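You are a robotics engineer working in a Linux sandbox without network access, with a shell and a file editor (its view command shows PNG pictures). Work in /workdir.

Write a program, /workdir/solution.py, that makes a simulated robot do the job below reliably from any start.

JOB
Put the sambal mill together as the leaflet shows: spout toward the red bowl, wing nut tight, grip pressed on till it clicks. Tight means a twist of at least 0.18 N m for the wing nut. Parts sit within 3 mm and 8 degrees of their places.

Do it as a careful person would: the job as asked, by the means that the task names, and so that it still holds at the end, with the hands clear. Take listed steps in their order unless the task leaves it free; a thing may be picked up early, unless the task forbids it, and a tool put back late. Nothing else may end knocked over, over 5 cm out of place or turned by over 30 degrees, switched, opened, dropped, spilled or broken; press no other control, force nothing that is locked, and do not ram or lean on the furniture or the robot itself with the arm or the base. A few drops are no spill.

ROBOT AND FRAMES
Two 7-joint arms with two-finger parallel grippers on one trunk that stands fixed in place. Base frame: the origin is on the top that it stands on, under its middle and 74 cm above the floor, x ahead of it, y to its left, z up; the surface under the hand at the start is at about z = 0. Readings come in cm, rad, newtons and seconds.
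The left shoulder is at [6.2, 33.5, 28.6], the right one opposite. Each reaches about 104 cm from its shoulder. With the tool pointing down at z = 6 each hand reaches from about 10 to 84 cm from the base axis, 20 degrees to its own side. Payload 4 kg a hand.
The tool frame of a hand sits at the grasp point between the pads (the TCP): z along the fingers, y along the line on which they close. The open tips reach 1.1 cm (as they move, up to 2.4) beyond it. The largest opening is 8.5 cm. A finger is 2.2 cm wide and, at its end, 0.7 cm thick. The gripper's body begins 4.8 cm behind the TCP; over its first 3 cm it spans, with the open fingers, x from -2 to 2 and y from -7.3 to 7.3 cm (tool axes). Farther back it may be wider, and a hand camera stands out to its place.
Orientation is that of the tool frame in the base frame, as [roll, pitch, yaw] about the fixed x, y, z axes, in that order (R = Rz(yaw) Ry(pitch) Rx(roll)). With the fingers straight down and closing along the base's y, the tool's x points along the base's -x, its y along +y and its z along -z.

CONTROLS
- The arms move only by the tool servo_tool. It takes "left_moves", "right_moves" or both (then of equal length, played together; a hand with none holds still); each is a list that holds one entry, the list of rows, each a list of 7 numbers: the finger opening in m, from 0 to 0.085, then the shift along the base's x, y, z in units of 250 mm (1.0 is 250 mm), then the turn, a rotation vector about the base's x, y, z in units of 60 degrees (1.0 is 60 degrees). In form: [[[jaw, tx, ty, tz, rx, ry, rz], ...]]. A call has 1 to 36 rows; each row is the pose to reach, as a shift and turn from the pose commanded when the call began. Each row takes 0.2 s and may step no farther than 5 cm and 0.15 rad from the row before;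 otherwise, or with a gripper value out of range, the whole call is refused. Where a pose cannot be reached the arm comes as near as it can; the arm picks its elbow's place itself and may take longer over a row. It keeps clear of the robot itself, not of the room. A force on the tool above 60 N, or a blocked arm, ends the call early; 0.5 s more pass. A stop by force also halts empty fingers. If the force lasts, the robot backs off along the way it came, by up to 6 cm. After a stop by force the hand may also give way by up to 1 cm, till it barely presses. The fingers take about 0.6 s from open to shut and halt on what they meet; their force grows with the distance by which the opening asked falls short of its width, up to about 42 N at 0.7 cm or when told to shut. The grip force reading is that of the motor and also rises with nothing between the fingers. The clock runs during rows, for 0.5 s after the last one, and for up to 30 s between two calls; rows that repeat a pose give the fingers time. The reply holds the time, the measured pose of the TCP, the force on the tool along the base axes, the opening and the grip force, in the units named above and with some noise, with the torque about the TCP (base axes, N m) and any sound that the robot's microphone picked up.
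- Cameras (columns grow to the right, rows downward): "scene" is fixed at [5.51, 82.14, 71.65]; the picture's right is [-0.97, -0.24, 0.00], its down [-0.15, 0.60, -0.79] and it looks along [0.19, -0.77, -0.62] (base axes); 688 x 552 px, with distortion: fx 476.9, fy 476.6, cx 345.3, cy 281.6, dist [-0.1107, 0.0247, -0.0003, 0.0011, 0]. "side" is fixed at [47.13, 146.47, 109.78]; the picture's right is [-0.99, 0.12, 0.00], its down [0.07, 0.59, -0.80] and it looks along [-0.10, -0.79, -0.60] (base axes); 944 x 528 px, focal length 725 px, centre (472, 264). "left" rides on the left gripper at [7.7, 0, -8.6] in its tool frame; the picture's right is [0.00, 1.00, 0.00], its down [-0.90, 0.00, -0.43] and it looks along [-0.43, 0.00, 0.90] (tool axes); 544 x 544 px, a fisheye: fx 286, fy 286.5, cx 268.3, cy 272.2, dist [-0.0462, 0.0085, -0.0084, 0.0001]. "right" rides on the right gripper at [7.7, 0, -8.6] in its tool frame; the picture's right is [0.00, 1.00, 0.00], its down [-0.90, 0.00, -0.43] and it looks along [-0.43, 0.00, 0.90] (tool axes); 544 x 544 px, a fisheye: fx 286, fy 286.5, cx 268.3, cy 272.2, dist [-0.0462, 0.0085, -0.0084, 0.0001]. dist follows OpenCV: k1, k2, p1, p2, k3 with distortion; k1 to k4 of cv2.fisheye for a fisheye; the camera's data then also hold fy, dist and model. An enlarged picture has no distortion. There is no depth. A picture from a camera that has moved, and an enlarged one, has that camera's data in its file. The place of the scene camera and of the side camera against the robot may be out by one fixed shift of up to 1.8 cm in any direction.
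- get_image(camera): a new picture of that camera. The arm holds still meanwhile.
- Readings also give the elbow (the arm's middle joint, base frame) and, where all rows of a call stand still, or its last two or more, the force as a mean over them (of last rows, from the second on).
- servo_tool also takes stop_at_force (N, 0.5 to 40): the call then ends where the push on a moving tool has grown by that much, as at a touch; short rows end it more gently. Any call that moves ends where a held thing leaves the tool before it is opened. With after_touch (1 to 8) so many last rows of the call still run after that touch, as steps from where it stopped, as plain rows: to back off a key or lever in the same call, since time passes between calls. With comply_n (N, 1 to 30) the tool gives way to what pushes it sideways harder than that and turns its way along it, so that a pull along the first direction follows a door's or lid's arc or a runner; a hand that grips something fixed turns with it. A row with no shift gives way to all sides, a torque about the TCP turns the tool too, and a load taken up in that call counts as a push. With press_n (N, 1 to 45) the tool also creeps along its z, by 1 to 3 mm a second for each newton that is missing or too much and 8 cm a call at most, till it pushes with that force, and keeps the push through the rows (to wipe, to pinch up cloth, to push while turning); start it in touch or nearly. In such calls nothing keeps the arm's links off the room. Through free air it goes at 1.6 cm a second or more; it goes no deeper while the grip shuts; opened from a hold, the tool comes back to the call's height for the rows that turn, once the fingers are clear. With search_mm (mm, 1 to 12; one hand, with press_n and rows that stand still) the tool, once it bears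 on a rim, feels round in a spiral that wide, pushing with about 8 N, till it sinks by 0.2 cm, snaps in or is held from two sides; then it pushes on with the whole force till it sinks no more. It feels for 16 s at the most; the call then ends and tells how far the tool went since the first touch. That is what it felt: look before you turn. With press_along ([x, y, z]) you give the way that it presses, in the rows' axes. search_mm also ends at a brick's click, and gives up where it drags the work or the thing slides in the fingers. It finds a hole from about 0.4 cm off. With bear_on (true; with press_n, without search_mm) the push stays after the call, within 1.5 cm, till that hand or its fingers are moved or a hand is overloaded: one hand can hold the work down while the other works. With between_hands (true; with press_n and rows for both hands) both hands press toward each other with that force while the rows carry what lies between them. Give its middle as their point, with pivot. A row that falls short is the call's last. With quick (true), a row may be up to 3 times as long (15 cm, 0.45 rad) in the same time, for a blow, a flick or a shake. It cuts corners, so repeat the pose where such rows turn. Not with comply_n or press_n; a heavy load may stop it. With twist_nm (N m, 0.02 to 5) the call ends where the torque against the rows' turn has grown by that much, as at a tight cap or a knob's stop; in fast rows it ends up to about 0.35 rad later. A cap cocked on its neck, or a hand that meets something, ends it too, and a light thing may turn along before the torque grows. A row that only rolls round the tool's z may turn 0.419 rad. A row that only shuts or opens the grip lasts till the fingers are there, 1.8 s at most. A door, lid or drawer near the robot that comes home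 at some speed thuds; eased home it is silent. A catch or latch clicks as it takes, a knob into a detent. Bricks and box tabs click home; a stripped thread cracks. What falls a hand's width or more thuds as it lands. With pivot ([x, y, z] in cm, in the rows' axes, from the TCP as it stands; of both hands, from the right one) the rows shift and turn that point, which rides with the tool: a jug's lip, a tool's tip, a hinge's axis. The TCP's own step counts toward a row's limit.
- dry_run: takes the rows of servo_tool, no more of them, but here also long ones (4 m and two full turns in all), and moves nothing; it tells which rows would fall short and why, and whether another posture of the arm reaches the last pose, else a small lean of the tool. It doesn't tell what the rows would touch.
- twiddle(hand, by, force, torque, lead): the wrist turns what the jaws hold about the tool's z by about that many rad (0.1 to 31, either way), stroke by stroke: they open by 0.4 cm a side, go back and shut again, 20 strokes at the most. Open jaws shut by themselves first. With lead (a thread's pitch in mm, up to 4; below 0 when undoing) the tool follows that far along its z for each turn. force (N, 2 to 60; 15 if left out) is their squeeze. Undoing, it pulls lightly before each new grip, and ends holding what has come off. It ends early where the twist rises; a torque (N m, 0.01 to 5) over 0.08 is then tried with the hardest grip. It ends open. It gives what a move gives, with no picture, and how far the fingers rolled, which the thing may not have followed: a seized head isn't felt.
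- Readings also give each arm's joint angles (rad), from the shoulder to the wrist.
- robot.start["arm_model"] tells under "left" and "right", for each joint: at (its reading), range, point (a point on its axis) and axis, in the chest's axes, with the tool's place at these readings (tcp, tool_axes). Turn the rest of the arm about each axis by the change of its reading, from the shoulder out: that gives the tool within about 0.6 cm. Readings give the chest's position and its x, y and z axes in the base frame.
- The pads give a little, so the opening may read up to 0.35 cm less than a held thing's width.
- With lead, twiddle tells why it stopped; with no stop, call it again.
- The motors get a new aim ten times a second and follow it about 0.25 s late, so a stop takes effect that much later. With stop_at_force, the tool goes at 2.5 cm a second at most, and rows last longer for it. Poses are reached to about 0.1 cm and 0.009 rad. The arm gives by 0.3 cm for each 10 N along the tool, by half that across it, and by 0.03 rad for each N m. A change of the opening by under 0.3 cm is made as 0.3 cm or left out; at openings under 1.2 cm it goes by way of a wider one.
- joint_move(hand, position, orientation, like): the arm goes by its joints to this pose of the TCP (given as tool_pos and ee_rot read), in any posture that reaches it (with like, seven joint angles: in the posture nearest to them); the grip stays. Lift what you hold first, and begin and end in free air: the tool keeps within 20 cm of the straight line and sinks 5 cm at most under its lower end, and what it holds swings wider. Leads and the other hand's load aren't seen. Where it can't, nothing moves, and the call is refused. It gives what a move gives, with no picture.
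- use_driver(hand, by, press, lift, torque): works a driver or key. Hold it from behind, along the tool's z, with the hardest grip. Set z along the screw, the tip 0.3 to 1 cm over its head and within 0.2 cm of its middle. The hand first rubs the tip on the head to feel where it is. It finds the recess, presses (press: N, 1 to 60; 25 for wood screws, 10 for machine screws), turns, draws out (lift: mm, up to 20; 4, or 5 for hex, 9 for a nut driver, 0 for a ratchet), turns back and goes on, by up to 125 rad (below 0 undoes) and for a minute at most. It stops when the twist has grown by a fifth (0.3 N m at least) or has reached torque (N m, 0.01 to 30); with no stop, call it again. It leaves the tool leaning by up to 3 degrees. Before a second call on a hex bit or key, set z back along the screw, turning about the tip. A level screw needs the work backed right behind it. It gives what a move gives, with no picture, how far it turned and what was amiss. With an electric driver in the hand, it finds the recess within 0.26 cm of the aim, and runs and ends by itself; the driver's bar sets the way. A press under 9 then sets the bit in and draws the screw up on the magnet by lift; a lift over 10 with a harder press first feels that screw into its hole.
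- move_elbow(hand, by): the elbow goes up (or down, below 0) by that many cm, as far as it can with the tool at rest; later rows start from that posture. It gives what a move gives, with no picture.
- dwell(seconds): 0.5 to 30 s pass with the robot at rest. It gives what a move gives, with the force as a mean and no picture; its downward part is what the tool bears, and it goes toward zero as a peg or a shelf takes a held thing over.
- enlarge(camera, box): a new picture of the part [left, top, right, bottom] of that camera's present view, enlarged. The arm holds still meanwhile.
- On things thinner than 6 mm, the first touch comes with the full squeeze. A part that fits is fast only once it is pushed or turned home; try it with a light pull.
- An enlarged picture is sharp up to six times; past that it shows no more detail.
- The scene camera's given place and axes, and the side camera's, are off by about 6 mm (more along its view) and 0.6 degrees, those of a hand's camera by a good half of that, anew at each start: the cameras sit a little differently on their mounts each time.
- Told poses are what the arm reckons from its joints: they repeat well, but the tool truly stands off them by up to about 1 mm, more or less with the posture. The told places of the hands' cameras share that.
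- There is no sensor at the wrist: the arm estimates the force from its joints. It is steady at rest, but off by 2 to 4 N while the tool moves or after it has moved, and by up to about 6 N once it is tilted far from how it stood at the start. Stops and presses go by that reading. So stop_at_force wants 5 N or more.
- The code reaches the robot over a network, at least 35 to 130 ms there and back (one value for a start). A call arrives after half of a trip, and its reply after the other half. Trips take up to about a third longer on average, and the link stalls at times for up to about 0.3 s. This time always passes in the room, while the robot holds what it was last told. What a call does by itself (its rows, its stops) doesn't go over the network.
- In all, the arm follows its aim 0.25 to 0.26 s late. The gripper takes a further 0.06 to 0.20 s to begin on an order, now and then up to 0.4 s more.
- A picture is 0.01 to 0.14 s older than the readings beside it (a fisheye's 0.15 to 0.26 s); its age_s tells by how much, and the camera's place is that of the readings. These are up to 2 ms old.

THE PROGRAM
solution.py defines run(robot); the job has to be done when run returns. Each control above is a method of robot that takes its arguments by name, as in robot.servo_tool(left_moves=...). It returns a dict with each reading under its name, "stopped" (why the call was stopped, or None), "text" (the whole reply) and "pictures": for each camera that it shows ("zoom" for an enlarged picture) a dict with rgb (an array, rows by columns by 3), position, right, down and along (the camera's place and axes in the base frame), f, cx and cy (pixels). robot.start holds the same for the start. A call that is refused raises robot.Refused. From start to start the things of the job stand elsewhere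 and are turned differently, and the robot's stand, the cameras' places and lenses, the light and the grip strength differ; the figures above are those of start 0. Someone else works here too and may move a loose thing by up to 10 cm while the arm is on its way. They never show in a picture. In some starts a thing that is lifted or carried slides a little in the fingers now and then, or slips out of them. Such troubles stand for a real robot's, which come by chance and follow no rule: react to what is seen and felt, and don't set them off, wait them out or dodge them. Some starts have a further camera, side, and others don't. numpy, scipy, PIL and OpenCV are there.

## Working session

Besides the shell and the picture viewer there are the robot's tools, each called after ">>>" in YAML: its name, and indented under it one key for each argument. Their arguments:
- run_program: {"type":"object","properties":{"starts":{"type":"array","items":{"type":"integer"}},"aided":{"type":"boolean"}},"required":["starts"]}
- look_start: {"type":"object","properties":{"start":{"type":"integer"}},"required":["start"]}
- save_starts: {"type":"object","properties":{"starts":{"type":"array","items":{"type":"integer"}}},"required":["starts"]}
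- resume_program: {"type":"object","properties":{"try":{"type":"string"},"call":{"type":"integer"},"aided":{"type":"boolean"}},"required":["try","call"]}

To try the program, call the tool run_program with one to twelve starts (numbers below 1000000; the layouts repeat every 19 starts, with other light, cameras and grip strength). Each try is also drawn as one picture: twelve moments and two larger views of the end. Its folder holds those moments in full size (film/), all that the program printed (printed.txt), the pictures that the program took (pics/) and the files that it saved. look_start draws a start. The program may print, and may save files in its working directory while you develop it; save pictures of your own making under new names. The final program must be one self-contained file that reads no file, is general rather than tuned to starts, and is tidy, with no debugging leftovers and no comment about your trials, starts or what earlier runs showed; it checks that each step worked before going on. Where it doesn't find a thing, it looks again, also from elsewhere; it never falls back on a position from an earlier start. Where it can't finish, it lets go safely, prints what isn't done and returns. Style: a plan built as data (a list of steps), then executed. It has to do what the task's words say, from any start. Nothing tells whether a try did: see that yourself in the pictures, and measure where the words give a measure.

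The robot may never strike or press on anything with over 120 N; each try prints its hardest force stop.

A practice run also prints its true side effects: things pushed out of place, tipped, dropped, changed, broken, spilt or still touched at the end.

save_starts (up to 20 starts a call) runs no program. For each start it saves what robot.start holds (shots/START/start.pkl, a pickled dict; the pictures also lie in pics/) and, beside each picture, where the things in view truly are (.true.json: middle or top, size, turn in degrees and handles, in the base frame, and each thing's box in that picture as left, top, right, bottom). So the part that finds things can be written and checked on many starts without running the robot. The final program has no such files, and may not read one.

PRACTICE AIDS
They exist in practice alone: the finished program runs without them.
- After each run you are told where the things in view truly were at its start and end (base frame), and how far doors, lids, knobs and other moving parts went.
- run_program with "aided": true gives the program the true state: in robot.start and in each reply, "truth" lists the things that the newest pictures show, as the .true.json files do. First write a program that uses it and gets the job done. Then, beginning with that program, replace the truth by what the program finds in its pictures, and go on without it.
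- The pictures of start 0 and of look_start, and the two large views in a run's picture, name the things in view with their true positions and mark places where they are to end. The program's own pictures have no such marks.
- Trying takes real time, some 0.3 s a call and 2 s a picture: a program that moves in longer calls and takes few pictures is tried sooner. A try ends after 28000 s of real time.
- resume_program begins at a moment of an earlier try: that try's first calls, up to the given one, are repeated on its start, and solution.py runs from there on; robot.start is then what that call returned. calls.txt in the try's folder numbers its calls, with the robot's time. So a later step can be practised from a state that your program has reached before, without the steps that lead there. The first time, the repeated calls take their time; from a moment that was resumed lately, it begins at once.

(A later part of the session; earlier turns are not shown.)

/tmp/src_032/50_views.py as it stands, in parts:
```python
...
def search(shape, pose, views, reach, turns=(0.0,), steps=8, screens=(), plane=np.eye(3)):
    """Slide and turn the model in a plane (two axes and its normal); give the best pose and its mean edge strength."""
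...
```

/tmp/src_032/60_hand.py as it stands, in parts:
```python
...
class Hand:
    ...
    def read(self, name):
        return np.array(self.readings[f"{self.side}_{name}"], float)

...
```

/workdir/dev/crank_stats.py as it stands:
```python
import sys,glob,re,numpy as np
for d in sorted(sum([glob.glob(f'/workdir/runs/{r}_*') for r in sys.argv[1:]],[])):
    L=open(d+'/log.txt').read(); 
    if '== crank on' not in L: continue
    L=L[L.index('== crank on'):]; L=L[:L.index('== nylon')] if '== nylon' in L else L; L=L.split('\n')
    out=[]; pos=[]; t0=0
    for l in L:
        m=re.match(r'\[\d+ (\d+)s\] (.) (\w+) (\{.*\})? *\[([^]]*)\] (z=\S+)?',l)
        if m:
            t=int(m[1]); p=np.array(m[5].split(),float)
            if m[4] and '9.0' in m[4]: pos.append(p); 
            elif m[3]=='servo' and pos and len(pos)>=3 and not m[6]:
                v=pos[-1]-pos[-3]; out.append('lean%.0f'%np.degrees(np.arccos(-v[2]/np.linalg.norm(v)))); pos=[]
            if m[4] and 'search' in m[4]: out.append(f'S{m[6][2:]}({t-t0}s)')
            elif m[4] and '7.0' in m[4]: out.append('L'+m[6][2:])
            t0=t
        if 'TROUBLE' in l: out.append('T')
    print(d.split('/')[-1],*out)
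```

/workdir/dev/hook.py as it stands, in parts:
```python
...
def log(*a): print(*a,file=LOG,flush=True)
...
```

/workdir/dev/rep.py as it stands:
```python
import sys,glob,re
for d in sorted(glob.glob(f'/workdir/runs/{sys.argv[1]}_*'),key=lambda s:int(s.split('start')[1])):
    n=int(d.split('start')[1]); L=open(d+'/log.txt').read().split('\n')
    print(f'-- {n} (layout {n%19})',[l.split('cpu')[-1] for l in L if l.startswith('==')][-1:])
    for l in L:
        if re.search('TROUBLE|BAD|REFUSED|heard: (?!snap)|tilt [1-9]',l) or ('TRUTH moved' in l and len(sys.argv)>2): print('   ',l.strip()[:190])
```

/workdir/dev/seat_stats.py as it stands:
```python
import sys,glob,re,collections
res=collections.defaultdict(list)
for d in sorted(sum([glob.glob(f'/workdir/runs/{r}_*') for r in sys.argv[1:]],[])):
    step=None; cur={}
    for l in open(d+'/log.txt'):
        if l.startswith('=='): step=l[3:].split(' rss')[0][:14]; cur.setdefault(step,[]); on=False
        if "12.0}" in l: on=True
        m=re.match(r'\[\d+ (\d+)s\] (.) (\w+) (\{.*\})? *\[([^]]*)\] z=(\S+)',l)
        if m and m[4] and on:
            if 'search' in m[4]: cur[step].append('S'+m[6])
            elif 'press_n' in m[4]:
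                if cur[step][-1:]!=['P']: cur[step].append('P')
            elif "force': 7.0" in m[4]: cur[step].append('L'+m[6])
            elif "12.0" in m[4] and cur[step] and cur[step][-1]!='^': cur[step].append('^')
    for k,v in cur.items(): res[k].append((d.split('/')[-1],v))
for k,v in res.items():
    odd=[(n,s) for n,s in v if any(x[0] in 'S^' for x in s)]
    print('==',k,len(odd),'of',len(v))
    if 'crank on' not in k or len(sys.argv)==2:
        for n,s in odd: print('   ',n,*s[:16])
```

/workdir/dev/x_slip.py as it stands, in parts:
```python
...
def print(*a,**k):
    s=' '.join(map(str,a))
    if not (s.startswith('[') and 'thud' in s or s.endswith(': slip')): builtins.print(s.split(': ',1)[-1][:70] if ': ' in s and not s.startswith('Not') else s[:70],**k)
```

```bash
cd /workdir; python dev/rep.py 033; python dev/crank_stats.py 033; python dev/seat_stats.py 033
```

```text
-- 96 (layout 1) [' 184']
    REFUSED the left arm refused: it found no way there; nothing moved
-- 97 (layout 2) [' 350']
    [121 294s] l joint  [37.76 31.07 20.41] z=17.65 F [-0.3 -1.6 -0.5] Mz 0.08 w 4.51 stopped (left hand): the held thing left the tool; the commanded pose is now the measured one heard: thud
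    TROUBLE the left arm was stopped: stopped (left hand): the held thing left the tool; the commanded pose is now the measured one
    REFUSED the left arm refused: it found no way there; nothing moved
    [221 499s] l joint  [ 15.52 -16.04  21.92] z=14.63 F [ 0.2 -1.2  0.9] Mz 0.08 w 1.51 stopped (left hand): the held thing left the tool; the commanded pose is now the measured one heard: thud
    TROUBLE the left arm was stopped: stopped (left hand): the held thing left the tool; the commanded pose is now the measured one
    IDENT upper burr [ 31. -18.] 269 | upper26 upper58 hoppe21 upper28 | upper burr [ 28.43 -16.89   3.91] tilt 109 ([32.9, -17.2, 2.4], 109) 17s
    TROUBLE the right hand did not get to its place (stopped in row 7 (right hand): the force on the tool changed by as much as was asked; the commanded pose now lies on the row's line, as far a
    TROUBLE the nylon washer is no longer where it was
    IDENT nylon washer [ 40. -15.] 99 | nylon34 nylon30 nylon42 nylon21 nylon41 nylon47 | nylon washer [ 32.32 -19.76   2.26] tilt 147 ([32.1, -19.9, 1.9], 33) 19s
    TROUBLE the nylon washer is not properly in the fingers
    [606 1415s] r joint  [22.05 28.09 23.4 ] z=17.57 F [ 0.7  0.7 -0.4] Mz -0.11 w 1.8 stopped (right hand): the held thing left the tool; the commanded pose is now the measured one heard: thud
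    TROUBLE the right arm was stopped: stopped (right hand): the held thing left the tool; the commanded pose is now the measured one
    IDENT crank grip [12. 28.] 99 | crank31 crank91 crank77 | crank grip [ 9.96 25.4   1.06] tilt 86 ([12.1, 27.4, 1.4], 86) 2s
    TROUBLE the right arm was stopped: stopped (right hand): the held thing left the tool; the commanded pose is now the measured one
    IDENT crank grip [20. 24.] 101 | crank27 crank98 crank77 | crank grip [21.04 25.92  1.18] tilt 86 ([20.1, 23.2, 1.4], 86) 2s
-- 98 (layout 3) [' 214']
    TROUBLE the spouted pan is no longer where it was
-- 100 (layout 5) [' 345']
    TROUBLE the upper burr is not properly in the fingers
    IDENT upper burr [  5. -23.] 174 | upper26 upper85 hoppe22 upper67 | upper burr [  1.82 -20.64   3.  ] tilt 104 ([4.2, -24.6, 2.0], 103) 10s
    TROUBLE the left arm has no free way
-- 102 (layout 7) [' 186']
-- 103 (layout 8) [' 234']
-- 105 (layout 10) [' 207']
-- 106 (layout 11) [' 223']
    REFUSED the right arm refused: it found no way there; nothing moved
    REFUSED the left arm refused: it found no way there; nothing moved
-- 108 (layout 13) [' 215']
-- 110 (layout 15) [' 495']
    TROUBLE the right hand did not get to its place (stopped in row 4 (right hand): the force on the tool changed by as much as was asked; the commanded pose now lies on the row's line, as far a
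    TROUBLE the brass spacer is not to be seen where the fingers should hold it
    [242 619s] r joint  [32.46 -8.99 23.36] z=20.64 F [ 0.4  0.4 -1.2] Mz 0.07 w 1.12 stopped (right hand): the held thing left the tool; the commanded pose is now the measured one heard: thud
    TROUBLE the right arm was stopped: stopped (right hand): the held thing left the tool; the commanded pose is now the measured one
    TROUBLE the brass spacer is not properly in the fingers
    IDENT brass spacer [36. -6.] 37 | brass85 brass43 brass74 | brass spacer [35.89 -6.3   0.07] tilt 1 ([36.0, -6.1, 0.3], 180) 3s
    TROUBLE the brass spacer is not properly in the fingers
    IDENT brass spacer [36. -6.] 37 | brass92 brass44 brass62 | brass spacer [36.11 -5.82 -0.11] tilt 1 ([36.2, -5.6, 0.3], 180) 2s
    [566 1480s] r joint  [34.98 22.01 18.59] z=15.70 F [ 0.3 -1.1 -1.3] Mz 0.34 w 0.73 stopped (right hand): the held thing left the tool; the commanded pose is now the measured one heard: thud
    TROUBLE the right arm was stopped: stopped (right hand): the held thing left the tool; the commanded pose is now the measured one
-- 111 (layout 16) [' 209']
-- 113 (layout 18) [' 436']
    IDENT wing nut [17. 56.] 54 | wing59 spout8 lower14 upper12 hoppe4 | wing nut err 0.13,12 BAD 5s
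033_start100 lean1 L18.83 L17.67 L18.74 L17.92 L18.81 L18.49 L18.79 L17.08
033_start102 lean1 L18.77 L17.06
033_start103 lean1 L18.82 L17.08
033_start105 lean0 L18.75 L17.13
033_start106 lean31 L18.77 L17.02
033_start108 lean0 L18.82 L17.04
033_start110 lean33 L2.45 L0.03 lean18 L18.74 L17.03
033_start111 lean46 L2.53 L0.27 lean1 L18.74 L16.99
033_start113 lean18 L18.76 L17.07
033_start96 lean19 L18.78 L16.94
033_start97 lean0 L18.67 L17.06
033_start98 lean19 L18.68 L16.86
== mill and parts 0 of 12
== pan on the bos 1 of 12
    033_start113 L14.02 L6.90 L5.75 S5.79
== lower burr on  0 of 12
== brass spacer i 4 of 12
    033_start103 L14.05 L9.62 S9.64
    033_start110 L19.61 S11.64 L9.54 ^ L14.05 L9.39
    033_start113 L20.80 S13.45 L9.59
    033_start96 L19.39 S11.36 L9.39
== upper burr on  6 of 12
    033_start100 L19.36 S11.38 L9.20
    033_start102 L19.35 S11.42 L9.22
    033_start103 L19.28 S11.24 L9.08
    033_start105 L19.26 S11.30 L9.12
    033_start111 L19.30 S11.36 L9.17
    033_start98 L19.43 S11.39 L9.54 S9.52
== hopper on the  4 of 12
    033_start105 L14.11 L11.55 S10.76 L10.76
    033_start106 L14.01 L11.54 S10.78 L10.77
    033_start108 L14.09 L11.51 S10.73 L10.73
    033_start110 L14.07 L11.51 S10.78 L10.79
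== crank on the u 1 of 12
    033_start100 L18.83 L17.67 ^ L18.74 L17.92 ^ L18.81 L18.49 ^ L18.79 L17.08
== nylon washer o 3 of 12
    033_start100 L20.75 S18.70 L18.65
    033_start113 L19.45 S18.78 L18.67
    033_start96 L19.43 S18.70 L18.63
== wing nut start 0 of 12
== wing nut tight 0 of 12
== grip on the cr 0 of 12
== grip pressed h 0 of 12
```

```bash
cd /workdir; cat dev/hook.py | head -80; grep -n "== wing nut tight" -A60 runs/033_start96/log.txt | cut -c1-170 | tail -45
```

```text
# ---- dev hook: logging, overlays, truth
import pickle, time, traceback, base64, zlib
LOG=open('log.txt','w'); DEV=dict(n=0,T={},pic=0,cell=None)
def log(*a): print(*a,file=LOG,flush=True)
def fmt(d): return f'{d[:3]} {(d[3:]/DEG).round(1)}'
_call=Hand.call
def call(h,control,**k):
    try: r=_call(h,control,**k)
    except Trouble as e: log('  REFUSED',e); raise
    DEV['n']+=1
    snd=[l.strip() for l in r['text'].split('\n') if 'heard' in l]
    opt={a:(np.round(b,1).tolist() if a!='hand' else '') for a,b in k.items() if a in('press_n','stop_at_force','twist_nm','search_mm')}
    if control!='dwell' or h.part:
        log(f'[{DEV["n"]} {r["clock"]:.0f}s] {h.side[0]} {control[:5]}',opt or '',h.pose[:3,3],('z=%.2f'%h.load[2,3]) if h.part else '','F',h.read('wrist_force').round(1),'Mz',h.read('moment')[2],'w',h.width,h.stopped or '',*snd)
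    if 'search_mm' in k: log('     ',r['text'].split('\n')[0][:300])
    if snd: print(f'[{DEV["n"]}]',*snd)
    return r
Hand.call=call
_view=Hand.view
def view(h,p): return _view(h,p)
class Spy:
    def __init__(s,r): s._r=r; s.start=r.start; s.Refused=r.Refused; DEV['T'].update({t['name']:t for t in r.start.get('truth') or []})
    def __getattr__(s,n):
        f=getattr(s._r,n)
        def g(**k):
            x=f(**k)
            if n in('get_image','enlarge'): DEV['n']+=1
            for t in x.get('truth') or []:
                o=DEV['T'].get(t['name']); c=DEV['cell']
                if o and c and np.linalg.norm(np.subtract(o['centre'],t['centre']))>0.5 and not any(h.part and h.part.name==t['name'] for h in c.hands): log('  TRUTH moved',t['name'],o['centre'],'->',t['centre'],t.get('yaw'))
                DEV['T'][t['name']]=t
            return x
        return g
def dump(tag,views,items,screens=(),fixes=None):
    ims=[]
    for v in views[:3]:
        im=np.clip((v.rgb/255.)**.7*255,0,255).astype(np.uint8).copy()
        for k,(sh,pose) in enumerate(items):
            pts,_,_=visible_edges(sh,pose,v,max(0.05,9*v.pixel_size(pose[:3,3])),[(t,p) for t,p in list(items)+list(screens) if t is not sh])
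            if len(pts):
                for u in v.project(apply(pose,pts),fixes[list(dict.fromkeys(w.lens for w in views)).index(v.lens)] if fixes else None): cv2.circle(im,(int(u[0]*16),int(u[1]*16)),18,((255,255,0),(0,255,255))[k>0],-1,cv2.LINE_AA,4)
        ims.append(cv2.resize(im,(600,600),interpolation=cv2.INTER_AREA))
    cv2.imwrite(f'ov{DEV["n"]:03d}_{tag}.jpg',np.hstack(ims)[...,::-1],[1,80])
NAMES={id(t.shape):t.name for t in PARTS+TUBS+[MILL,BOWL,PEG_BOARD,LEAFLET]}
_refine=refine
def refine(shape,pose,views,doubt=FLAT,slack=.25,screens=(),camera_doubt=(0,)*6,anchor=None):
    import sys
    f=_refine(shape,pose,views,doubt,slack,screens,camera_doubt,anchor); who=sys._getframe(1).f_code.co_name; name=NAMES.get(id(shape),'?')
    if who in('sight','fitted','follow_base','calibrate','inspect','confirm'):
        log(f'    fit {who} {name}',fmt(difference(pose,f.pose)),'sup %.2f'%f.support,*([x[:3,3] for x in f.fixes] if any(camera_doubt) else []))
        if who!='calibrate' and (who!='sight' or f.support<.6): dump(who+'_'+name.split()[-1],views,[(shape,f.pose)]+([anchor] if anchor else []),screens,f.fixes)
    return f
def save_state(c,tag):
    st=dict(n=DEV['n'],places={t.name:p for t,p in c.places.items()},mounted=[t.name for t in c.mounted],fix=[h.lens.fix for h in c.hands],jaw=[h.jaw for h in c.hands],
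      held=[(h.part.name if h.part else None,h.held,h.span) for h in c.hands],T=DEV['T'],start={k:(v if k!='pictures' else {s:{**p,'rgb':p['rgb'][:,:,:0]} for s,p in v.items() if s in('left','right')}) for k,v in c.robot.start.items() if k in('pictures','arm_model','chest position','chest axes')})
    open(f'state_{tag}.txt','w').write(base64.b64encode(zlib.compress(pickle.dumps(st))).decode()); log('STATE',tag,DEV['n'])
def truth_find(c,part):
    if part not in c.places:
        c.hands[0].look(); c.hands[1].look(); c.robot.get_image(camera='scene'); t=DEV['T'][part.name]; log('  FIND',t); c.places[part]=true_pose(t)
        if t.get('tilt',0)>20: print('DROPPED',t); raise SystemExit
def wrap_steps():
    for k,s in enumerate(PLAN):
        def act(c,seat,f=s.action,s=s,k=k):
            DEV['cell']=c; log('==',s.what,'rss',__import__('resource').getrusage(0).ru_maxrss//1024,'cpu',round(time.process_time()))
            try: f(c,seat)
            except Trouble as e: log('  TROUBLE',e); raise
            if seat: log('  TRUTH',{a:b for a,b in DEV['T'].get(seat.part.name,{}).items() if a in('centre','foot_top_z','yaw','tilt')})
            save_state(c,k)
        s.action=act
def snap(h):
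    h.other.look(apply(h.load,h.part.outline()*1.5)); T=DEV['T']; t=T.get(h.part.name)
    if t: log('   snap',t['foot_top_z'],t['yaw'],'crank',T['crank']['foot_top_z'],T['crank']['yaw'],'washer',T['nylon washer']['foot_top_z'],T['nylon washer']['yaw'])
def dev_tight(c,h):
    log('   TIGHT z',h.load[2,3].round(2))
    if not DEV.get('over'): return
    y0=yaw_of(h.pose); out=[]; n0=None
    for k in range(22):
        m=np.mean([c.robot.dwell(seconds=.5)[h.side+'_moment'][2] for _ in range(5)])
        h.other.look(apply(h.load,NUT.outline()*1.5)); n=DEV['T']['wing nut']['yaw']; n0=n if n0 is None else n0
        out.append('%.0f/%.0f:%.2f'%(wrap(y0-yaw_of(h.pose))/DEG,wrap(n0-n,360),m))
352-[384 859s] l servo  [28.93 13.01 22.69] z=19.98 F [ 0.7  0.9 -2.2] Mz -0.04 w 1.84 
353-[385 862s] l servo {'twist_nm': 0.3} [29.1  13.03 22.66] z=19.95 F [5.7 1.3 0. ] Mz 0.02 w 1.84 
354-[386 864s] l servo  [29.1  13.03 22.65] z=19.94 F [ 1.7 -0.8 -0.1] Mz 0.02 w 5.56 
355-[387 869s] l servo  [28.92 13.03 22.66] z=19.95 F [ 0.1 -1.6 -1.9] Mz 0.02 w 5.56 
356-[388 870s] l servo  [28.93 13.   22.65] z=19.94 F [ 1.  -3.  -1.7] Mz 0.01 w 1.84 
357-[389 874s] l servo {'twist_nm': 0.3} [29.1  12.99 22.62] z=19.91 F [ 5.4  0.3 -0.5] Mz -0.12 w 1.84 
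358-[390 875s] l servo  [29.1  12.99 22.62] z=19.91 F [ 1.2 -0.7 -0.7] Mz -0.1 w 5.53 
359-[391 880s] l servo  [28.91 12.99 22.6 ] z=19.89 F [-0.5 -2.4 -1.7] Mz -0.01 w 5.56 
360-[392 882s] l servo  [28.91 13.   22.59] z=19.88 F [-0.3 -2.7 -1.6] Mz -0.01 w 1.84 
361-[393 885s] l servo {'twist_nm': 0.3} [29.09 13.03 22.53] z=19.82 F [ 5.4 -0.4  0. ] Mz -0.06 w 1.84 
362-[394 887s] l servo  [29.09 13.03 22.52] z=19.81 F [ 1.3 -1.2  0.2] Mz -0.06 w 5.53 
363-[395 892s] l servo  [28.88 13.01 22.51] z=19.80 F [ 0.5 -0.8 -2. ] Mz -0.05 w 5.53 
364-[396 893s] l servo  [28.91 13.   22.54] z=19.83 F [ 1.6 -0.5 -1.8] Mz 0.02 w 1.84 
365-[397 896s] l servo {'twist_nm': 0.3} [29.1  13.05 22.48] z=19.77 F [ 3.   1.8 -1.8] Mz -0.14 w 1.84 
366-[398 898s] l servo  [29.1  13.04 22.48] z=19.77 F [-0.7  1.2 -2. ] Mz -0.11 w 5.53 
367-[399 903s] l servo  [28.96 13.01 22.46] z=19.75 F [ 0.3 -0.5 -1.1] Mz -0.07 w 5.53 
368-[400 904s] l servo  [28.89 12.97 22.45] z=19.74 F [ 0.7 -1.1  0.3] Mz -0.08 w 1.84 
369-[401 912s] l servo {'twist_nm': 0.3} [29.02 13.01 22.44] z=19.73 F [ 5.6  0.2 -1.1] Mz -0.15 w 1.73 
370-[402 914s] l servo  [29.02 13.01 22.44] z=19.73 F [ 1.6  0.  -1.2] Mz -0.21 w 5.56 
371-[403 919s] l servo  [28.88 13.03 22.35] z=19.64 F [ 1.3 -3.4 -1.7] Mz -0.06 w 5.56 
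372-[404 921s] l servo  [28.89 13.   22.35] z=19.64 F [ 1.4 -4.2 -1.2] Mz -0.07 w 1.73 
373-[405 929s] l servo {'twist_nm': 0.3} [29.11 13.02 22.3 ] z=19.59 F [ 4.4 -0.7 -2.2] Mz -0.07 w 1.73 
374-[406 931s] l servo  [29.11 13.02 22.29] z=19.58 F [-0.5 -1.7 -2.1] Mz -0.1 w 5.56 
375-[407 936s] l servo  [28.88 13.   22.41] z=19.70 F [ 0.5 -1.4 -2.3] Mz -0.08 w 5.56 
376-[408 938s] l servo  [28.89 12.99 22.41] z=19.70 F [ 0.8 -1.5 -2. ] Mz -0.05 w 1.73 
377-[409 946s] l servo {'twist_nm': 0.3} [29.13 13.06 22.33] z=19.62 F [ 5.1 -0.9 -0.6] Mz -0.03 w 1.73 
378-[410 948s] l servo  [29.13 13.06 22.33] z=19.62 F [ 0.2 -1.3 -0.6] Mz -0.05 w 5.56 
379-[411 953s] l servo  [28.87 13.05 22.28] z=19.57 F [ 0.4 -1.3 -0.7] Mz -0.04 w 5.56 
380-[412 954s] l servo  [28.9  13.   22.29] z=19.58 F [ 0.5 -1.  -0.7] Mz -0.04 w 1.73 
381-[413 958s] l servo {'twist_nm': 0.3} [28.94 13.07 22.27] z=19.56 F [-0.4 -1.3  0.5] Mz -0.04 w 1.76 stopped in row 13 (left hand): the torque grew by the amount asked
382-[414 961s] l servo  [28.97 13.05 22.27] z=19.56 F [ 1.5 -2.7 -1.1] Mz 0.23 w 1.8 
383-[415 962s] l dwell  [28.97 13.05 22.27] z=19.56 F [ 2.1 -3.1 -1.1] Mz 0.11 w 1.8 
384-[416 963s] l dwell  [28.97 13.05 22.27] z=19.56 F [ 2.3 -3.1 -1.2] Mz 0.05 w 1.8 
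385-[417 964s] l dwell  [28.97 13.05 22.27] z=19.56 F [ 2.4 -3.1 -1.2] Mz 0.07 w 1.8 
386-[418 965s] l dwell  [28.97 13.05 22.27] z=19.56 F [ 1.9 -2.7 -1.2] Mz 0.07 w 1.8 
387-[419 966s] l dwell  [28.97 13.05 22.27] z=19.56 F [ 2.2 -3.1 -1.3] Mz 0.08 w 1.8 
388-[420 967s] l dwell  [28.97 13.05 22.27] z=19.56 F [ 2.1 -3.1 -1.4] Mz 0.04 w 1.8 
389-[421 969s] l servo  [28.98 13.05 22.27] z=19.56 F [ 0.9 -0.1  0. ] Mz -0.08 w 3.28 
390-[422 970s] l dwell  [28.98 13.05 22.27] z=19.56 F [1.2 0.  0. ] Mz -0.09 w 3.28 
391-[423 971s] l dwell  [28.97 13.05 22.27] z=19.56 F [ 0.9  0.  -0.2] Mz -0.08 w 3.28 
392-[424 972s] l dwell  [28.98 13.05 22.27] z=19.56 F [0.9 0.2 0.1] Mz -0.08 w 3.28 
393-[425 973s] l dwell  [28.97 13.05 22.27] z=19.56 F [1.2 0.1 0. ] Mz -0.07 w 3.28 
394-[426 974s] l dwell  [28.98 13.05 22.27] z=19.56 F [0.9 0.  0. ] Mz -0.08 w 3.28 
395-[427 975s] l dwell  [28.98 13.05 22.27] z=19.56 F [ 1.   0.  -0.1] Mz -0.08 w 3.28 
396-[428 976s] l servo  [28.98 13.05 22.27] z=19.56 F [0.7 0.2 0.5] Mz 0.01 w 1.8 
```

```bash
cd /workdir; grep -n "== crank on" -A75 runs/033_start100/log.txt | cut -c1-200 | tail -66
```

```text
294-[328 781s] l servo {'stop_at_force': 9.0} [ 32.6  -16.51   2.61]  F [-1.  -0.2  1.8] Mz -0.06 w 3.08 
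295-    fit sight crank [ 0.01 -0.03 -0.03] [0.  0.  0.1] sup 0.75
296-[330 782s] l servo  [ 32.59 -16.5    2.61]  F [-1.2  0.3  2.3] Mz -0.08 w 1.6 
297-[331 783s] l servo  [ 32.62 -16.51   4.59] z=1.98 F [ 0.1 -1.5 -0.2] Mz -0.12 w 1.6 
298-[332 785s] l servo  [ 32.56 -16.53  11.69] z=9.08 F [ 0.  -1.  -0.4] Mz -0.26 w 1.6 
299-[333 790s] l joint  [26.27 -8.51 26.26] z=23.67 F [-0.9 -0.7  0. ] Mz -0.12 w 1.6 
300-[334 792s] l joint  [23.75 -5.14 26.49] z=23.88 F [ 0.4 -1.7 -1.4] Mz -0.08 w 1.6 
301-[335 793s] r servo  [ 34.98 -46.56  42.59]  F [ 1.5 -0.6  1.4] Mz -0.19 w 8.51 
302-[336 796s] r joint  [38.68 -5.9  27.78]  F [ 0.7 -0.8  2.8] Mz -0.23 w 8.51 
303-    fit follow_base upper burr [-0.   -0.13  0.02] [0.  0.  4.2] sup 0.68 [-0.09  0.14  0.07] [0.09 0.02 0.06]
304-    fit fitted crank [0.02 0.   0.12] [ 0.2 -0.7 -0.3] sup 0.86 [-0.1   0.02 -0.16] [-0.08 -0.   -0.11]
305-    fit fitted crank [0.01 0.02 0.11] [ 0.2 -0.7 -0.3] sup 0.86 [-0.1   0.04 -0.14] [-0.1  -0.   -0.09]
306-[342 807s] l servo {'stop_at_force': 12.0} [23.85 -5.14 24.14] z=21.62 F [-1.3 -0.7  0.5] Mz -0.06 w 1.6 
307-    fit fitted crank [-0.03  0.01 -0.01] [ 0.1 -0.3 -0. ] sup 0.81 [-0.09  0.01 -0.15] [-0.11  0.01 -0.08]
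308-[345 809s] l servo {'stop_at_force': 12.0} [23.83 -5.12 23.68] z=21.15 F [-1.7 -0.8  2.1] Mz -0.13 w 1.6 
309-[346 812s] l servo {'stop_at_force': 7.0} [23.84 -5.13 21.36] z=18.83 F [-1.4 -1.8  1.6] Mz -0.05 w 1.6 
310-[347 820s] l servo  [23.84 -5.15 21.2 ] z=18.69 F [-2.6 -0.9  3.7] Mz -0.18 w 1.6 
311-[348 828s] l servo  [23.88 -5.2  21.05] z=18.54 F [-0.3 -1.4  6.4] Mz -0.13 w 1.6 
312-[349 830s] l servo {'stop_at_force': 7.0} [23.91 -5.12 20.18] z=17.67 F [-2.  -2.1  0.6] Mz -0.1 w 1.6 stopped in row 7 (left hand): the force on the tool changed by as much as was asked; the comm
313-    fit fitted crank [-0.04  0.05 -0.15] [-1.   3.8 -1. ] sup 0.23 [0.   0.04 0.08] [-0.03  0.01  0.  ]
314-    fit fitted crank [0.12 0.08 0.22] [ 1.5  0.9 -1.2] sup 0.33 [0.   0.04 0.05] [-0.04  0.04  0.18]
315-    fit fitted crank [0.01 0.03 0.29] [ 3.4 -1.1 -0.5] sup 0.79 [-0.01  0.02 -0.04] [-0.07  0.01  0.02]
316-    fit fitted crank [ 0.    0.21 -0.26] [-2.6 -1.  -0.4] sup 0.79 [-0.01  0.02 -0.04] [-0.07  0.01  0.03]
317-[352 841s] l servo  [23.85 -5.18 21.03] z=19.49 F [-0.9 -0.9 -1.3] Mz -0.14 w 1.6 
318-    fit follow_base upper burr [-0.01 -0.05  0.03] [0.  0.  4.1] sup 0.71 [-0.05  0.01  0.06] [0.01 0.04 0.02]
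319-[355 846s] l servo {'stop_at_force': 12.0} [23.83 -4.63 21.84] z=19.49 F [-0.8 -1.5 -1.2] Mz -0.1 w 1.6 
320-    fit fitted crank [-0.01 -0.04 -0.02] [ 0.3  0.3 -0. ] sup 0.81 [-0.03 -0.04 -0.08] [-0.05 -0.03 -0.06]
321-[358 849s] l servo {'stop_at_force': 12.0} [23.83 -4.59 21.39] z=19.04 F [ 0.1 -0.5 -0.5] Mz 0.0 w 1.6 
322-[359 850s] l servo {'stop_at_force': 7.0} [23.85 -4.63 21.09] z=18.74 F [-0.3 -0.5 -1.6] Mz -0.04 w 1.6 
323-[360 858s] l servo  [23.86 -4.5  21.02] z=18.67 F [-0.3 -1.   3.2] Mz -0.09 w 1.6 
324-[361 866s] l servo  [23.92 -4.58 20.92] z=18.56 F [-1.1  0.2 10.3] Mz -0.03 w 1.6 
325-[362 867s] l servo {'stop_at_force': 7.0} [23.89 -4.54 20.28] z=17.92 F [-0.8 -0.4  1.1] Mz -0.08 w 1.6 stopped in row 6 (left hand): the force on the tool changed by as much as was asked; the com
326-    fit fitted crank [-0.04  0.12 -0.53] [-0.3  1.9 -0.5] sup 0.34 [0.01 0.07 0.14] [-0.26 -0.53  0.12]
327-    fit fitted crank [-0.12  0.1   0.25] [1.  3.8 0.1] sup 0.40 [0.01 0.08 0.16] [-0.11  0.24  0.28]
328-    fit fitted crank [-0.06 -0.04  0.14] [3.4 0.8 0.1] sup 0.75 [0.01 0.08 0.16] [-0.15 -0.12  0.15]
329-    fit fitted crank [-0.08  0.27 -0.49] [-2.6  0.8  0.4] sup 0.75 [0.01 0.08 0.16] [-0.15 -0.13  0.15]
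330-[365 881s] l servo  [23.85 -4.59 21.07] z=19.48 F [-1.1  0.4 -2.4] Mz -0.05 w 1.6 
331-    fit follow_base upper burr [ 0.08 -0.1   0.02] [0.  0.  3.8] sup 0.76 [-0.    0.08 -0.04] [ 0.02 -0.03  0.08]
332-[368 887s] l servo {'stop_at_force': 12.0} [23.86 -4.16 21.69] z=19.47 F [-1.1  0.  -1.5] Mz 0.09 w 1.6 
333-    fit fitted crank [ 0.02 -0.02  0.16] [-0.2  0.2  0. ] sup 0.76 [-0.02  0.02 -0.01] [-0.15 -0.04  0.03]
334-[371 891s] l servo {'stop_at_force': 12.0} [23.84 -4.14 21.05] z=19.00 F [ 0.9 -1.3 -1.8] Mz -0.03 w 1.6 
335-[372 892s] l servo {'stop_at_force': 7.0} [23.85 -4.14 20.87] z=18.81 F [ 1.1 -0.9 -0.9] Mz -0.1 w 1.6 
336-[373 899s] l servo  [23.87 -4.12 20.67] z=18.60 F [ 0.9 -0.2  3.4] Mz -0.06 w 1.6 
337-[374 907s] l servo  [23.99 -4.11 20.6 ] z=18.54 F [0.2 1.5 9.1] Mz -0.06 w 1.6 
338-[375 908s] l servo {'stop_at_force': 7.0} [23.88 -4.09 20.56] z=18.49 F [-0.1 -0.5 -1.7] Mz -0.01 w 1.65 stopped in row 4 (left hand): the force on the tool changed by as much as was asked; the co
339-    fit fitted crank [-0.06  0.04 -0.09] [ 2.1 -0.6  0. ] sup 0.73 [-0.01  0.03  0.19] [-0.12 -0.18  0.16]
340-[378 912s] l servo  [23.84 -4.09 21.3 ] z=19.13 F [ 0.1 -0.1 -3.8] Mz -0.13 w 1.65 
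341-    fit follow_base upper burr [ 0.12 -0.    0.04] [0.  0.  1.8] sup 0.71 [ 0.06 -0.01 -0.01] [-0.01 -0.02  0.04]
342-[381 918s] l servo {'stop_at_force': 12.0} [23.9  -4.16 21.39] z=19.16 F [-0.3  0.3 -1. ] Mz -0.11 w 1.65 
343-    fit fitted crank [-0.04  0.01  0.26] [-0.1  0.3  0. ] sup 0.72 [ 0.03  0.02 -0.06] [-0.11  0.02  0.09]
344-[384 921s] l servo {'stop_at_force': 12.0} [23.91 -4.04 20.67] z=18.69 F [ 0.5 -0.9 -0.4] Mz -0.07 w 1.65 
345-[385 922s] l servo {'stop_at_force': 7.0} [23.93 -4.05 20.77] z=18.79 F [ 0.7  0.4 -1. ] Mz -0.08 w 1.65 
346-[386 930s] l servo  [23.95 -4.08 20.49] z=18.51 F [ 0.5 -1.2 -1.4] Mz 0.03 w 1.65 
347-[387 938s] l servo  [23.95 -4.08 20.12] z=18.15 F [ 1.3  0.7 -1.5] Mz -0.13 w 1.65 
348-[388 940s] l servo {'stop_at_force': 7.0} [23.98 -4.1  19.05] z=17.08 F [0.5 0.4 2.6] Mz -0.01 w 1.65 stopped in row 7 (left hand): the force on the tool changed by as much as was asked; the comma
349-    fit fitted crank [ 0.12  0.01 -0.15] [ 0.2 -0.6 -0.6] sup 0.74 [0.06 0.02 0.14] [-0.14 -0.13  0.03]
350-[391 943s] l servo  [24.12 -4.07 19.06] z=16.93 F [1.6 0.6 3.5] Mz -0.19 w 1.65 
351-  TRUTH moved crank [24.3, -7.0, 18.6] -> [23.9, -7.1, 18.2] -92.0
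352-[392 945s] l servo  [24.12 -4.04 19.04]  F [ 0.8 -0.9 -0.6] Mz -0.14 w 2.35 
353-[393 946s] l servo  [23.97  0.84 26.6 ]  F [-0.9 -1.  -1.7] Mz -0.01 w 2.35 
354-    fit inspect crank [0.03 0.01 0.16] [ 4.7 -0.7 -5.2] sup 0.73
355-  TRUTH {'centre': [23.9, -7.1, 18.2], 'yaw': -92.0, 'tilt': 4, 'foot_top_z': [16.2, 20.2]}
356-STATE 6 395
357-== nylon washer on the crank rss 262 cpu 299
358-[396 953s] r joint  [ 34.99 -46.54  42.6 ]  F [-0.7 -0.9  0.2] Mz -0.03 w 8.51 
359-[397 954s] l servo  [23.96  0.83 26.58]  F [-1.  -0.9 -2.3] Mz 0.0 w 4.45 
```

```bash
cd /workdir; python - <<'E'
import re,glob,numpy as np
for d in sorted(glob.glob('runs/03[13]_*')):
    L=open(d+'/log.txt').read().split('== wing nut tight')[-1].split('== grip on')[0].split('\n')
    out=[];i=0
    while i<len(L):
        if 'torque grew' in L[i]:
            row=re.search(r'row (\d+)',L[i]).group(1)
            mz=[float(re.search(r'Mz (\S+)',l).group(1)) for l in L[i+1:i+15] if 'Mz' in l]
            z=re.search(r'z=(\S+)',L[i]).group(1)
            if len(mz)>=14: out.append(f'z{z} r{row} move{mz[0]-np.mean(mz[8:14]):.2f} rest{np.mean(mz[1:7])-np.mean(mz[8:14]):.2f}')
            i+=14
        i+=1
    print(d[5:],' | '.join(out))
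E
```

```text
031_start68 z19.61 r5 move-0.04 rest-0.06 | z19.57 r13 move0.35 rest0.17 | z19.57 r3 move0.41 rest0.33
031_start69 z19.98 r6 move0.01 rest0.02 | z19.47 r6 move0.12 rest0.04 | z19.46 r3 move0.26 rest0.09 | z19.45 r4 move0.45 rest0.25 | z19.46 r2 move0.62 rest0.36
031_start71 z19.85 r9 move0.03 rest-0.02 | z19.52 r13 move0.42 rest0.17 | z19.51 r4 move0.67 rest0.41
031_start75 z19.55 r12 move0.26 rest0.16 | z19.54 r4 move0.50 rest0.26
031_start79 z19.58 r12 move0.33 rest0.15 | z19.56 r2 move0.50 rest0.28
031_start81 z19.58 r15 move0.38 rest0.23 | z19.56 r3 move0.66 rest0.35
031_start82 z19.63 r19 move0.01 rest-0.00 | z19.38 r14 move0.46 rest0.11 | z19.37 r2 move0.54 rest0.27
031_start83 z19.68 r19 move-0.03 rest-0.01 | z19.60 r14 move0.30 rest0.19 | z19.59 r2 move0.66 rest0.37
031_start85 z19.47 r35 move0.00 rest-0.01 | z19.44 r10 move0.26 rest0.11 | z19.41 r3 move0.48 rest0.21 | z19.40 r2 move0.51 rest0.33
031_start87 z19.53 r33 move0.02 rest0.01 | z19.41 r16 move0.41 rest0.24 | z19.40 r2 move0.81 rest0.45
031_start89 z20.08 r5 move0.03 rest0.02 | z19.50 r14 move0.49 rest0.15 | z19.49 r2 move0.71 rest0.39
031_start91 z19.68 r12 move0.32 rest0.14 | z19.67 r2 move0.60 rest0.39
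033_start100 z19.49 r5 move0.15 rest0.07 | z19.53 r9 move0.24 rest0.15 | z19.49 r7 move0.98 rest0.63
033_start102 z20.07 r7 move-0.03 rest-0.04 | z19.58 r23 move0.04 rest0.01 | z19.49 r21 move0.27 rest0.09 | z19.49 r2 move0.41 rest0.18 | z19.49 r2 move0.49 rest0.31
033_start103 z19.67 r31 move0.02 rest-0.01 | z19.57 r9 move0.22 rest0.08 | z19.55 r9 move0.81 rest0.47
033_start105 z19.77 r7 move0.54 rest0.33
033_start106 z19.51 r8 move0.21 rest0.07 | z19.50 r6 move0.71 rest0.32
033_start108 z19.61 r4 move0.05 rest0.01 | z19.47 r10 move0.25 rest0.06 | z19.46 r6 move0.71 rest0.36
033_start110 z20.05 r7 move0.03 rest0.01 | z19.78 r6 move0.02 rest0.01 | z19.67 r11 move0.26 rest0.11 | z19.66 r3 move0.45 rest0.22 | z19.65 r2 move0.51 rest0.41
033_start111 z19.61 r14 move0.44 rest0.24 | z19.59 r2 move0.63 rest0.42
033_start113 z19.54 r15 move0.46 rest0.19 | z19.53 r2 move0.55 rest0.39
033_start96 z19.56 r13 move0.31 rest0.15 | z19.56 r3 move0.55 rest0.31
033_start97 z19.65 r14 move0.00 rest0.01 | z19.48 r17 move0.57 rest0.32
033_start98 z19.56 r12 move0.35 rest0.14 | z19.55 r2 move0.51 rest0.33
```

```bash
cd /workdir; grep -n "== brass spacer" -A42 runs/033_start110/log.txt | cut -c1-210 | head -100
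```

```text
115:== brass spacer in the lower burr rss 262 cpu 94
116-[140 338s] l joint  [35.03 46.52 42.65]  F [-0.4 -1.1  0.8] Mz 0.0 w 8.53 
117-[141 339s] r servo  [28.33 -6.34 15.39]  F [-0.5 -1.4 -1.3] Mz -0.21 w 3.64 
118-[142 344s] r joint  [34.07  0.44 30.48]  F [-0.3 -2.9 -2.4] Mz -0.36 w 3.64 
119-[143 347s] r joint  [12.86 -6.98 25.66]  F [-0.2  0.2  0. ] Mz 0.12 w 3.64 
120-[144 349s] r joint  [12.86 -6.98 10.67]  F [-0.4 -1.1  0.4] Mz 0.03 w 3.64 
121-    fit sight brass spacer [ 0.09 -0.15  0.02] [0. 0. 0.] sup 0.94
122-[147 353s] r servo {'stop_at_force': 9.0} [12.42 -9.19  7.97]  F [-1.5  0.2  0.3] Mz 0.34 w 3.64 
123-    fit sight brass spacer [ 0.02 -0.02 -0.01] [0. 0. 0.] sup 0.98
124-[149 355s] r servo {'stop_at_force': 9.0} [ 11.99 -11.09   5.63]  F [-1.   0.8 -0.3] Mz 0.16 w 3.64 
125-    fit sight brass spacer [0.06 0.03 0.07] [0. 0. 0.] sup 0.98
126-[151 357s] r servo {'stop_at_force': 9.0} [ 11.7  -12.64   3.72]  F [-1.1 -0.3  0.6] Mz 0.28 w 3.64 
127-    fit sight brass spacer [-0.06 -0.    0.07] [0. 0. 0.] sup 0.97
128-[153 359s] r servo  [ 11.71 -12.61   3.74]  F [-1.  -0.4  0.7] Mz 0.29 w 2.13 
129-[154 360s] r servo  [ 11.71 -12.6    5.7 ] z=3.56 F [-1.2 -0.5 -2.2] Mz -0.05 w 2.13 
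130-[155 362s] r servo  [ 11.66 -12.6   12.72] z=10.58 F [-2.  -0.6 -1.7] Mz -0.04 w 2.13 
131-[156 364s] r joint  [ 11.81 -12.6   27.8 ] z=25.66 F [ 0.3 -1.  -3.2] Mz -0.19 w 2.13 
132-[157 367s] r joint  [23.4  -1.54 25.98] z=23.84 F [-1.  -1.  -0.3] Mz 0.18 w 2.13 
133-[158 368s] l servo  [35.03 46.51 42.62]  F [-0.4 -1.1  0.6] Mz 0.0 w 8.53 
134-[159 372s] l joint  [34.8   8.69 27.79]  F [0.8 0.6 1.4] Mz -0.06 w 8.53 
135-    fit fitted brass spacer [ 0.06 -0.03  0.07] [-0.4  0.4  0. ] sup 0.88 [ 0.02 -0.01 -0.13] [0.02 0.08 0.03]
136-    fit fitted brass spacer [-0.05 -0.06  0.31] [0.1 0.8 0. ] sup 0.59 [ 0.03  0.3  -0.08] [ 0.02  0.09 -0.03]
137-[163 380s] r servo {'stop_at_force': 12.0} [23.31 -1.49 23.7 ] z=21.63 F [-1.2 -0.4  0.3] Mz 0.32 w 2.13 
138-    fit fitted brass spacer [ 0.09 -0.1   0.17] [0.1 0.1 0. ] sup 0.91 [ 0.02  0.18 -0.04] [ 0.02  0.12 -0.02]
139-[166 383s] r servo {'stop_at_force': 12.0} [23.23 -1.38 23.09] z=21.19 F [-0.5 -0.5  0.5] Mz 0.17 w 2.13 
140-[167 386s] r servo {'stop_at_force': 7.0} [23.29 -1.4  21.51] z=19.61 F [-1.5 -0.4  2. ] Mz 0.28 w 2.13 stopped in row 11 (right hand): the force on the tool changed by as much as was asked; the commanded p
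141-[168 396s] r servo {'press_n': 7.0, 'search_mm': 2.5} [23.44 -1.5  13.53] z=11.64 F [-1.3  0.5  0.6] Mz 0.23 w 2.08 
142-      clock: 396.1
143-[169 399s] r servo {'stop_at_force': 7.0} [23.45 -1.5  11.43] z=9.54 F [-0.9 -0.7  5.9] Mz 0.35 w 2.08 
144-    fit fitted brass spacer [-0.24  0.18 -0.05] [ 0.8 -0.1 -0. ] sup 0.48 [-0.01 -0.2  -0.14] [0.02 0.17 0.05]
145-    fit fitted brass spacer [ 0.38 -0.51  0.17] [-8.4 -4.1 -0. ] sup 0.32 [-0.    0.36 -0.24] [0.02 0.15 0.1 ]
146-    fit fitted brass spacer [0.08 0.26 0.25] [-0.9 -1.5  0. ] sup 0.59 [-0.    0.06 -0.2 ] [0.02 0.16 0.06]
147-    fit fitted brass spacer [-0.08 -0.01  0.19] [ 3.3  1.8 -0. ] sup 0.43 [-0.    0.14 -0.16] [0.02 0.16 0.08]
148-    fit fitted brass spacer [ 0.18  0.24 -0.17] [ 12.6 -11.3  -0. ] sup 0.55 [-0.   -0.01 -0.13] [0.02 0.17 0.06]
149-    fit fitted brass spacer [-0.25  0.25  0.14] [-1.3  1.4  0. ] sup 0.82 [-0.   -0.04 -0.14] [0.02 0.17 0.06]
150-[172 415s] r servo  [23.46 -1.5  12.02] z=8.90 F [-0.2 -0.5 -1.1] Mz 0.02 w 2.08 
151-[173 416s] r servo {'stop_at_force': 12.0} [23.28 -1.07 11.86] z=9.06 F [-0.7  0.5 -0.2] Mz 0.17 w 2.13 stopped in row 4 (right hand): the force on the tool changed by as much as was asked; the commanded po
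152-  TROUBLE the right hand did not get to its place (stopped in row 4 (right hand): the force on the tool changed by as much as was asked; the commanded pose now lies on the row's line, as far along as the to
153-[174 424s] r servo {'stop_at_force': 20} [23.38 -1.13 26.3 ] z=23.50 F [-1.9 -0.2 -1.5] Mz -0.08 w 2.13 
154-[175 425s] r servo {'stop_at_force': 20} [23.29 -1.07 26.71] z=23.91 F [-1.7 -0.1 -1.8] Mz -0.16 w 2.13 
155:== brass spacer in the lower burr rss 262 cpu 120
156-[176 430s] r joint  [26.19 -3.78 41.29] z=38.88 F [ 0.2 -1.3 -2.6] Mz -0.34 w 2.13 
157-[177 432s] r joint  [26.17 -3.78 26.27] z=23.85 F [-0.2 -0.9 -0.4] Mz -0.01 w 2.13 
158-[178 433s] l servo  [34.81  8.7  27.78]  F [0.5 0.3 1. ] Mz -0.13 w 8.53 
159-[179 439s] l joint  [32.93 10.38 44.87]  F [ 1.  -1.5  0.3] Mz 0.03 w 8.53 
160-[180 442s] l joint  [21.39  1.37 44.82]  F [1.5 0.7 0.4] Mz -0.08 w 8.53 
161-[181 444s] l joint  [10.98 -9.57 29.13]  F [ 0.4 -0.7  2.3] Mz 0.05 w 8.53 
162-    fit fitted brass spacer [0.07 0.04 0.05] [ 6.8 -3.2  0. ] sup 0.40 [ 0.11 -0.04  0.45] [-0.02 -0.09 -0.19]
163-    fit fitted brass spacer [-0.19  0.3   0.03] [-0.6  4.3 -0. ] sup 0.67 [ 0.07  0.02 -0.1 ] [-0.02 -0.06 -0.09]
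164-    fit fitted brass spacer [ 0.05 -0.15 -0.07] [-2.4  3.5 -0. ] sup 0.35 [ 0.06  0.02 -0.14] [-0.02 -0.07 -0.13]
165-    fit fitted brass spacer [-0.15 -0.35  0.04] [-2.7  0.1 -0. ] sup 0.43 [ 0.07  0.01 -0.03] [-0.02 -0.06 -0.1 ]
166-    fit fitted brass spacer [-0.12 -0.02  0.09] [ 4.9 -1.8 -0. ] sup 0.43 [ 0.07  0.02 -0.13] [-0.02 -0.09 -0.18]
167-    fit fitted brass spacer [ 0.33 -0.12 -0.03] [-4.8  1.8  0. ] sup 0.72 [ 0.05  0.04 -0.31] [-0.02 -0.02  0.  ]
168-[185 461s] r servo {'stop_at_force': 12.0} [24.21 -2.79 23.96] z=21.63 F [ 0.6 -2.1 -0.6] Mz -0.13 w 2.13 
169-    fit fitted brass spacer [ 0.18 -0.01 -0.34] [-1.3  0.8 -0. ] sup 0.48 [0.15 0.01 0.04] [-0.02 -0.15 -0.05]
170-    fit fitted brass spacer [ 0.05 -0.05  0.07] [-6.7 -7.6 -0. ] sup 0.50 [0.14 0.01 0.24] [-0.02  0.04 -0.11]
171-    fit fitted brass spacer [ 0.04 -0.08 -0.09] [-2.  -3.1 -0. ] sup 0.46 [0.14 0.01 0.32] [-0.02 -0.16 -0.08]
172-    fit fitted brass spacer [-1.59  0.74 -0.26] [-2.3 -3.3  0. ] sup 0.41 [0.14 0.01 0.2 ] [-0.03 -0.1  -0.12]
173-    fit fitted brass spacer [0.04 0.01 0.21] [11.8  7.5  0. ] sup 0.39 [0.15 0.01 0.16] [-0.02  0.31 -0.22]
174-    fit fitted brass spacer [ 0.15 -0.13 -0.16] [-7.8 -3.4  0. ] sup 0.52 [0.14 0.01 0.3 ] [-0.03 -0.19 -0.13]
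175-  TROUBLE the brass spacer is not to be seen where the fingers should hold it
176-[188 478s] r servo {'stop_at_force': 20} [24.18 -2.83 26.21] z=23.88 F [ 0.8  0.1 -2.4] Mz -0.05 w 2.13 
177:== brass spacer in the lower burr rss 262 cpu 152
178-[189 481s] l joint  [ 8.15 -2.11 44.84]  F [ 0.3 -1.6  0.3] Mz -0.04 w 8.53 
179-[190 486s] l joint  [35.   46.56 42.58]  F [ 2.7 -2.3  1.4] Mz -0.12 w 8.53 
180-[191 492s] r joint  [ 38.73 -20.07  23.02] z=20.62 F [-0.7 -1.  -0.2] Mz 0.2 w 2.08 
181-[192 494s] r joint  [ 38.73 -20.03   8.07] z=5.67 F [ 0.3 -0.6  0.9] Mz 0.25 w 2.08 
182-[193 495s] r servo {'stop_at_force': 7.0} [ 38.69 -20.09   5.58] z=3.18 F [ 1.1 -0.2  0.7] Mz 0.25 w 2.08 
183-[194 501s] r servo {'stop_at_force': 7.0} [ 38.69 -20.03   2.82] z=0.42 F [ 0.6 -1.8  4.6] Mz 0.22 w 2.08 
184-[195 503s] r servo  [ 38.7  -20.01   2.88]  F [ 1.7 -0.2  1.3] Mz 0.2 w 2.99 
185-[196 504s] r servo  [ 41.86 -25.13   9.37]  F [-1.  -0.2 -1. ] Mz -0.09 w 2.99 
186-[197 506s] l joint  [35.01 46.53 42.59]  F [ 2.5 -2.2  1.4] Mz -0.12 w 8.53 
187-[198 511s] r joint  [ 27.82 -39.59  31.94]  F [ 1.  -0.3 -1. ] Mz 0.14 w 2.99 
188-[202 515s] l joint  [35.01 46.53 42.59]  F [ 2.5 -2.4  1.3] Mz -0.12 w 8.53 
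189-[203 524s] r joint  [ 37.12 -14.92  23.41]  F [-0.1 -1.4 -0.5] Mz 0.11 w 2.99 
190- IDENT brass spacer [ 38. -20.] 35 | brass89 brass55 brass66 brass36 | brass spacer err 0.19,0 3s
191-[206 529s] l joint  [35.01 46.53 42.59]  F [ 2.6 -2.4  1.5] Mz -0.12 w 8.53 
192-[207 539s] r joint  [ 38.59 -34.16  36.69]  F [-0.7  0.  -1. ] Mz 0.02 w 2.99 
193-[210 542s] l joint  [35.01 46.53 42.59]  F [ 2.6 -2.4  1.3] Mz -0.13 w 8.53 
194-[211 545s] r joint  [ 33.91 -14.31  39.07]  F [-0.2 -1.6 -0.5] Mz 0.16 w 2.99 
195-[214 549s] l joint  [35.01 46.53 42.59]  F [ 2.6 -2.5  1.3] Mz -0.14 w 8.53 
196-[215 552s] r joint  [ 10.24 -15.21  29.8 ]  F [-0.8  0.4 -0.7] Mz 0.27 w 2.99 
197-[218 557s] l joint  [35.01 46.53 42.59]  F [ 2.5 -2.2  1.3] Mz -0.15 w 8.53 
198-[219 565s] r joint  [ -8.65 -17.36  28.73]  F [ 0.1 -0.1  0.6] Mz 0.09 w 2.99 
199-[220 568s] r joint  [ -6.01 -15.94  17.55]  F [-0.8 -0.4  1.2] Mz 0.16 w 2.99 
200- IDENT peg board [ 11. -16.] 207 | peg91 peg84 brass72 brass54 nylon100 | nylon washer err 0.34,0 peg board err 0.34,0 8s
201-[223 578s] l joint  [35.01 46.53 42.59]  F [ 2.6 -2.3  1.4] Mz -0.16 w 8.53 
202-[224 579s] r servo  [ -6.02 -15.95  17.55]  F [-0.8 -0.4  1.1] Mz 0.15 w 3.72 
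203-[225 591s] r joint  [-14.56 -20.59  25.66]  F [-0.6 -0.2 -1.6] Mz -0.28 w 3.72 
204-[226 596s] r joint  [10.43 -9.38 30.76]  F [-2.8 -0.3  0.2] Mz 0.15 w 3.72 
205-[227 598s] r joint  [18.49 -0.48 32.32]  F [-1.2 -0.6 -0.9] Mz -0.11 w 3.72 
206-[228 601s] r joint  [45.17 -8.62 26.15]  F [-0.8  1.4 -0.8] Mz -0.06 w 3.72 
207-[229 603s] r joint  [ 43.11 -23.98   9.54]  F [ 0.7  0.2 -0.3] Mz -0.03 w 3.72 
208-    fit sight brass spacer [ 0.04 -0.01  0.13] [0. 0. 0.] sup 0.99
209-[232 607s] r servo {'stop_at_force': 9.0} [ 41.6  -22.43   6.76]  F [ 1.5 -0.7  0.3] Mz 0.22 w 3.72 
210-    fit sight brass spacer [0.01 0.04 0.1 ] [0. 0. 0.] sup 1.00
211-[234 609s] r servo {'stop_at_force': 9.0} [ 40.26 -21.02   4.42]  F [ 0.9 -1.4 -0.5] Mz 0.16 w 3.72 
212-    fit sight brass spacer [ 0.03 -0.07  0.14] [0. 0. 0.] sup 1.00
213-[236 611s] r servo {'stop_at_force': 9.0} [ 39.2  -19.96   2.51]  F [ 1.  -0.7  0.1] Mz 0.11 w 3.72 
214-    fit sight brass spacer [-0.01 -0.    0.09] [0. 0. 0.] sup 1.00
```

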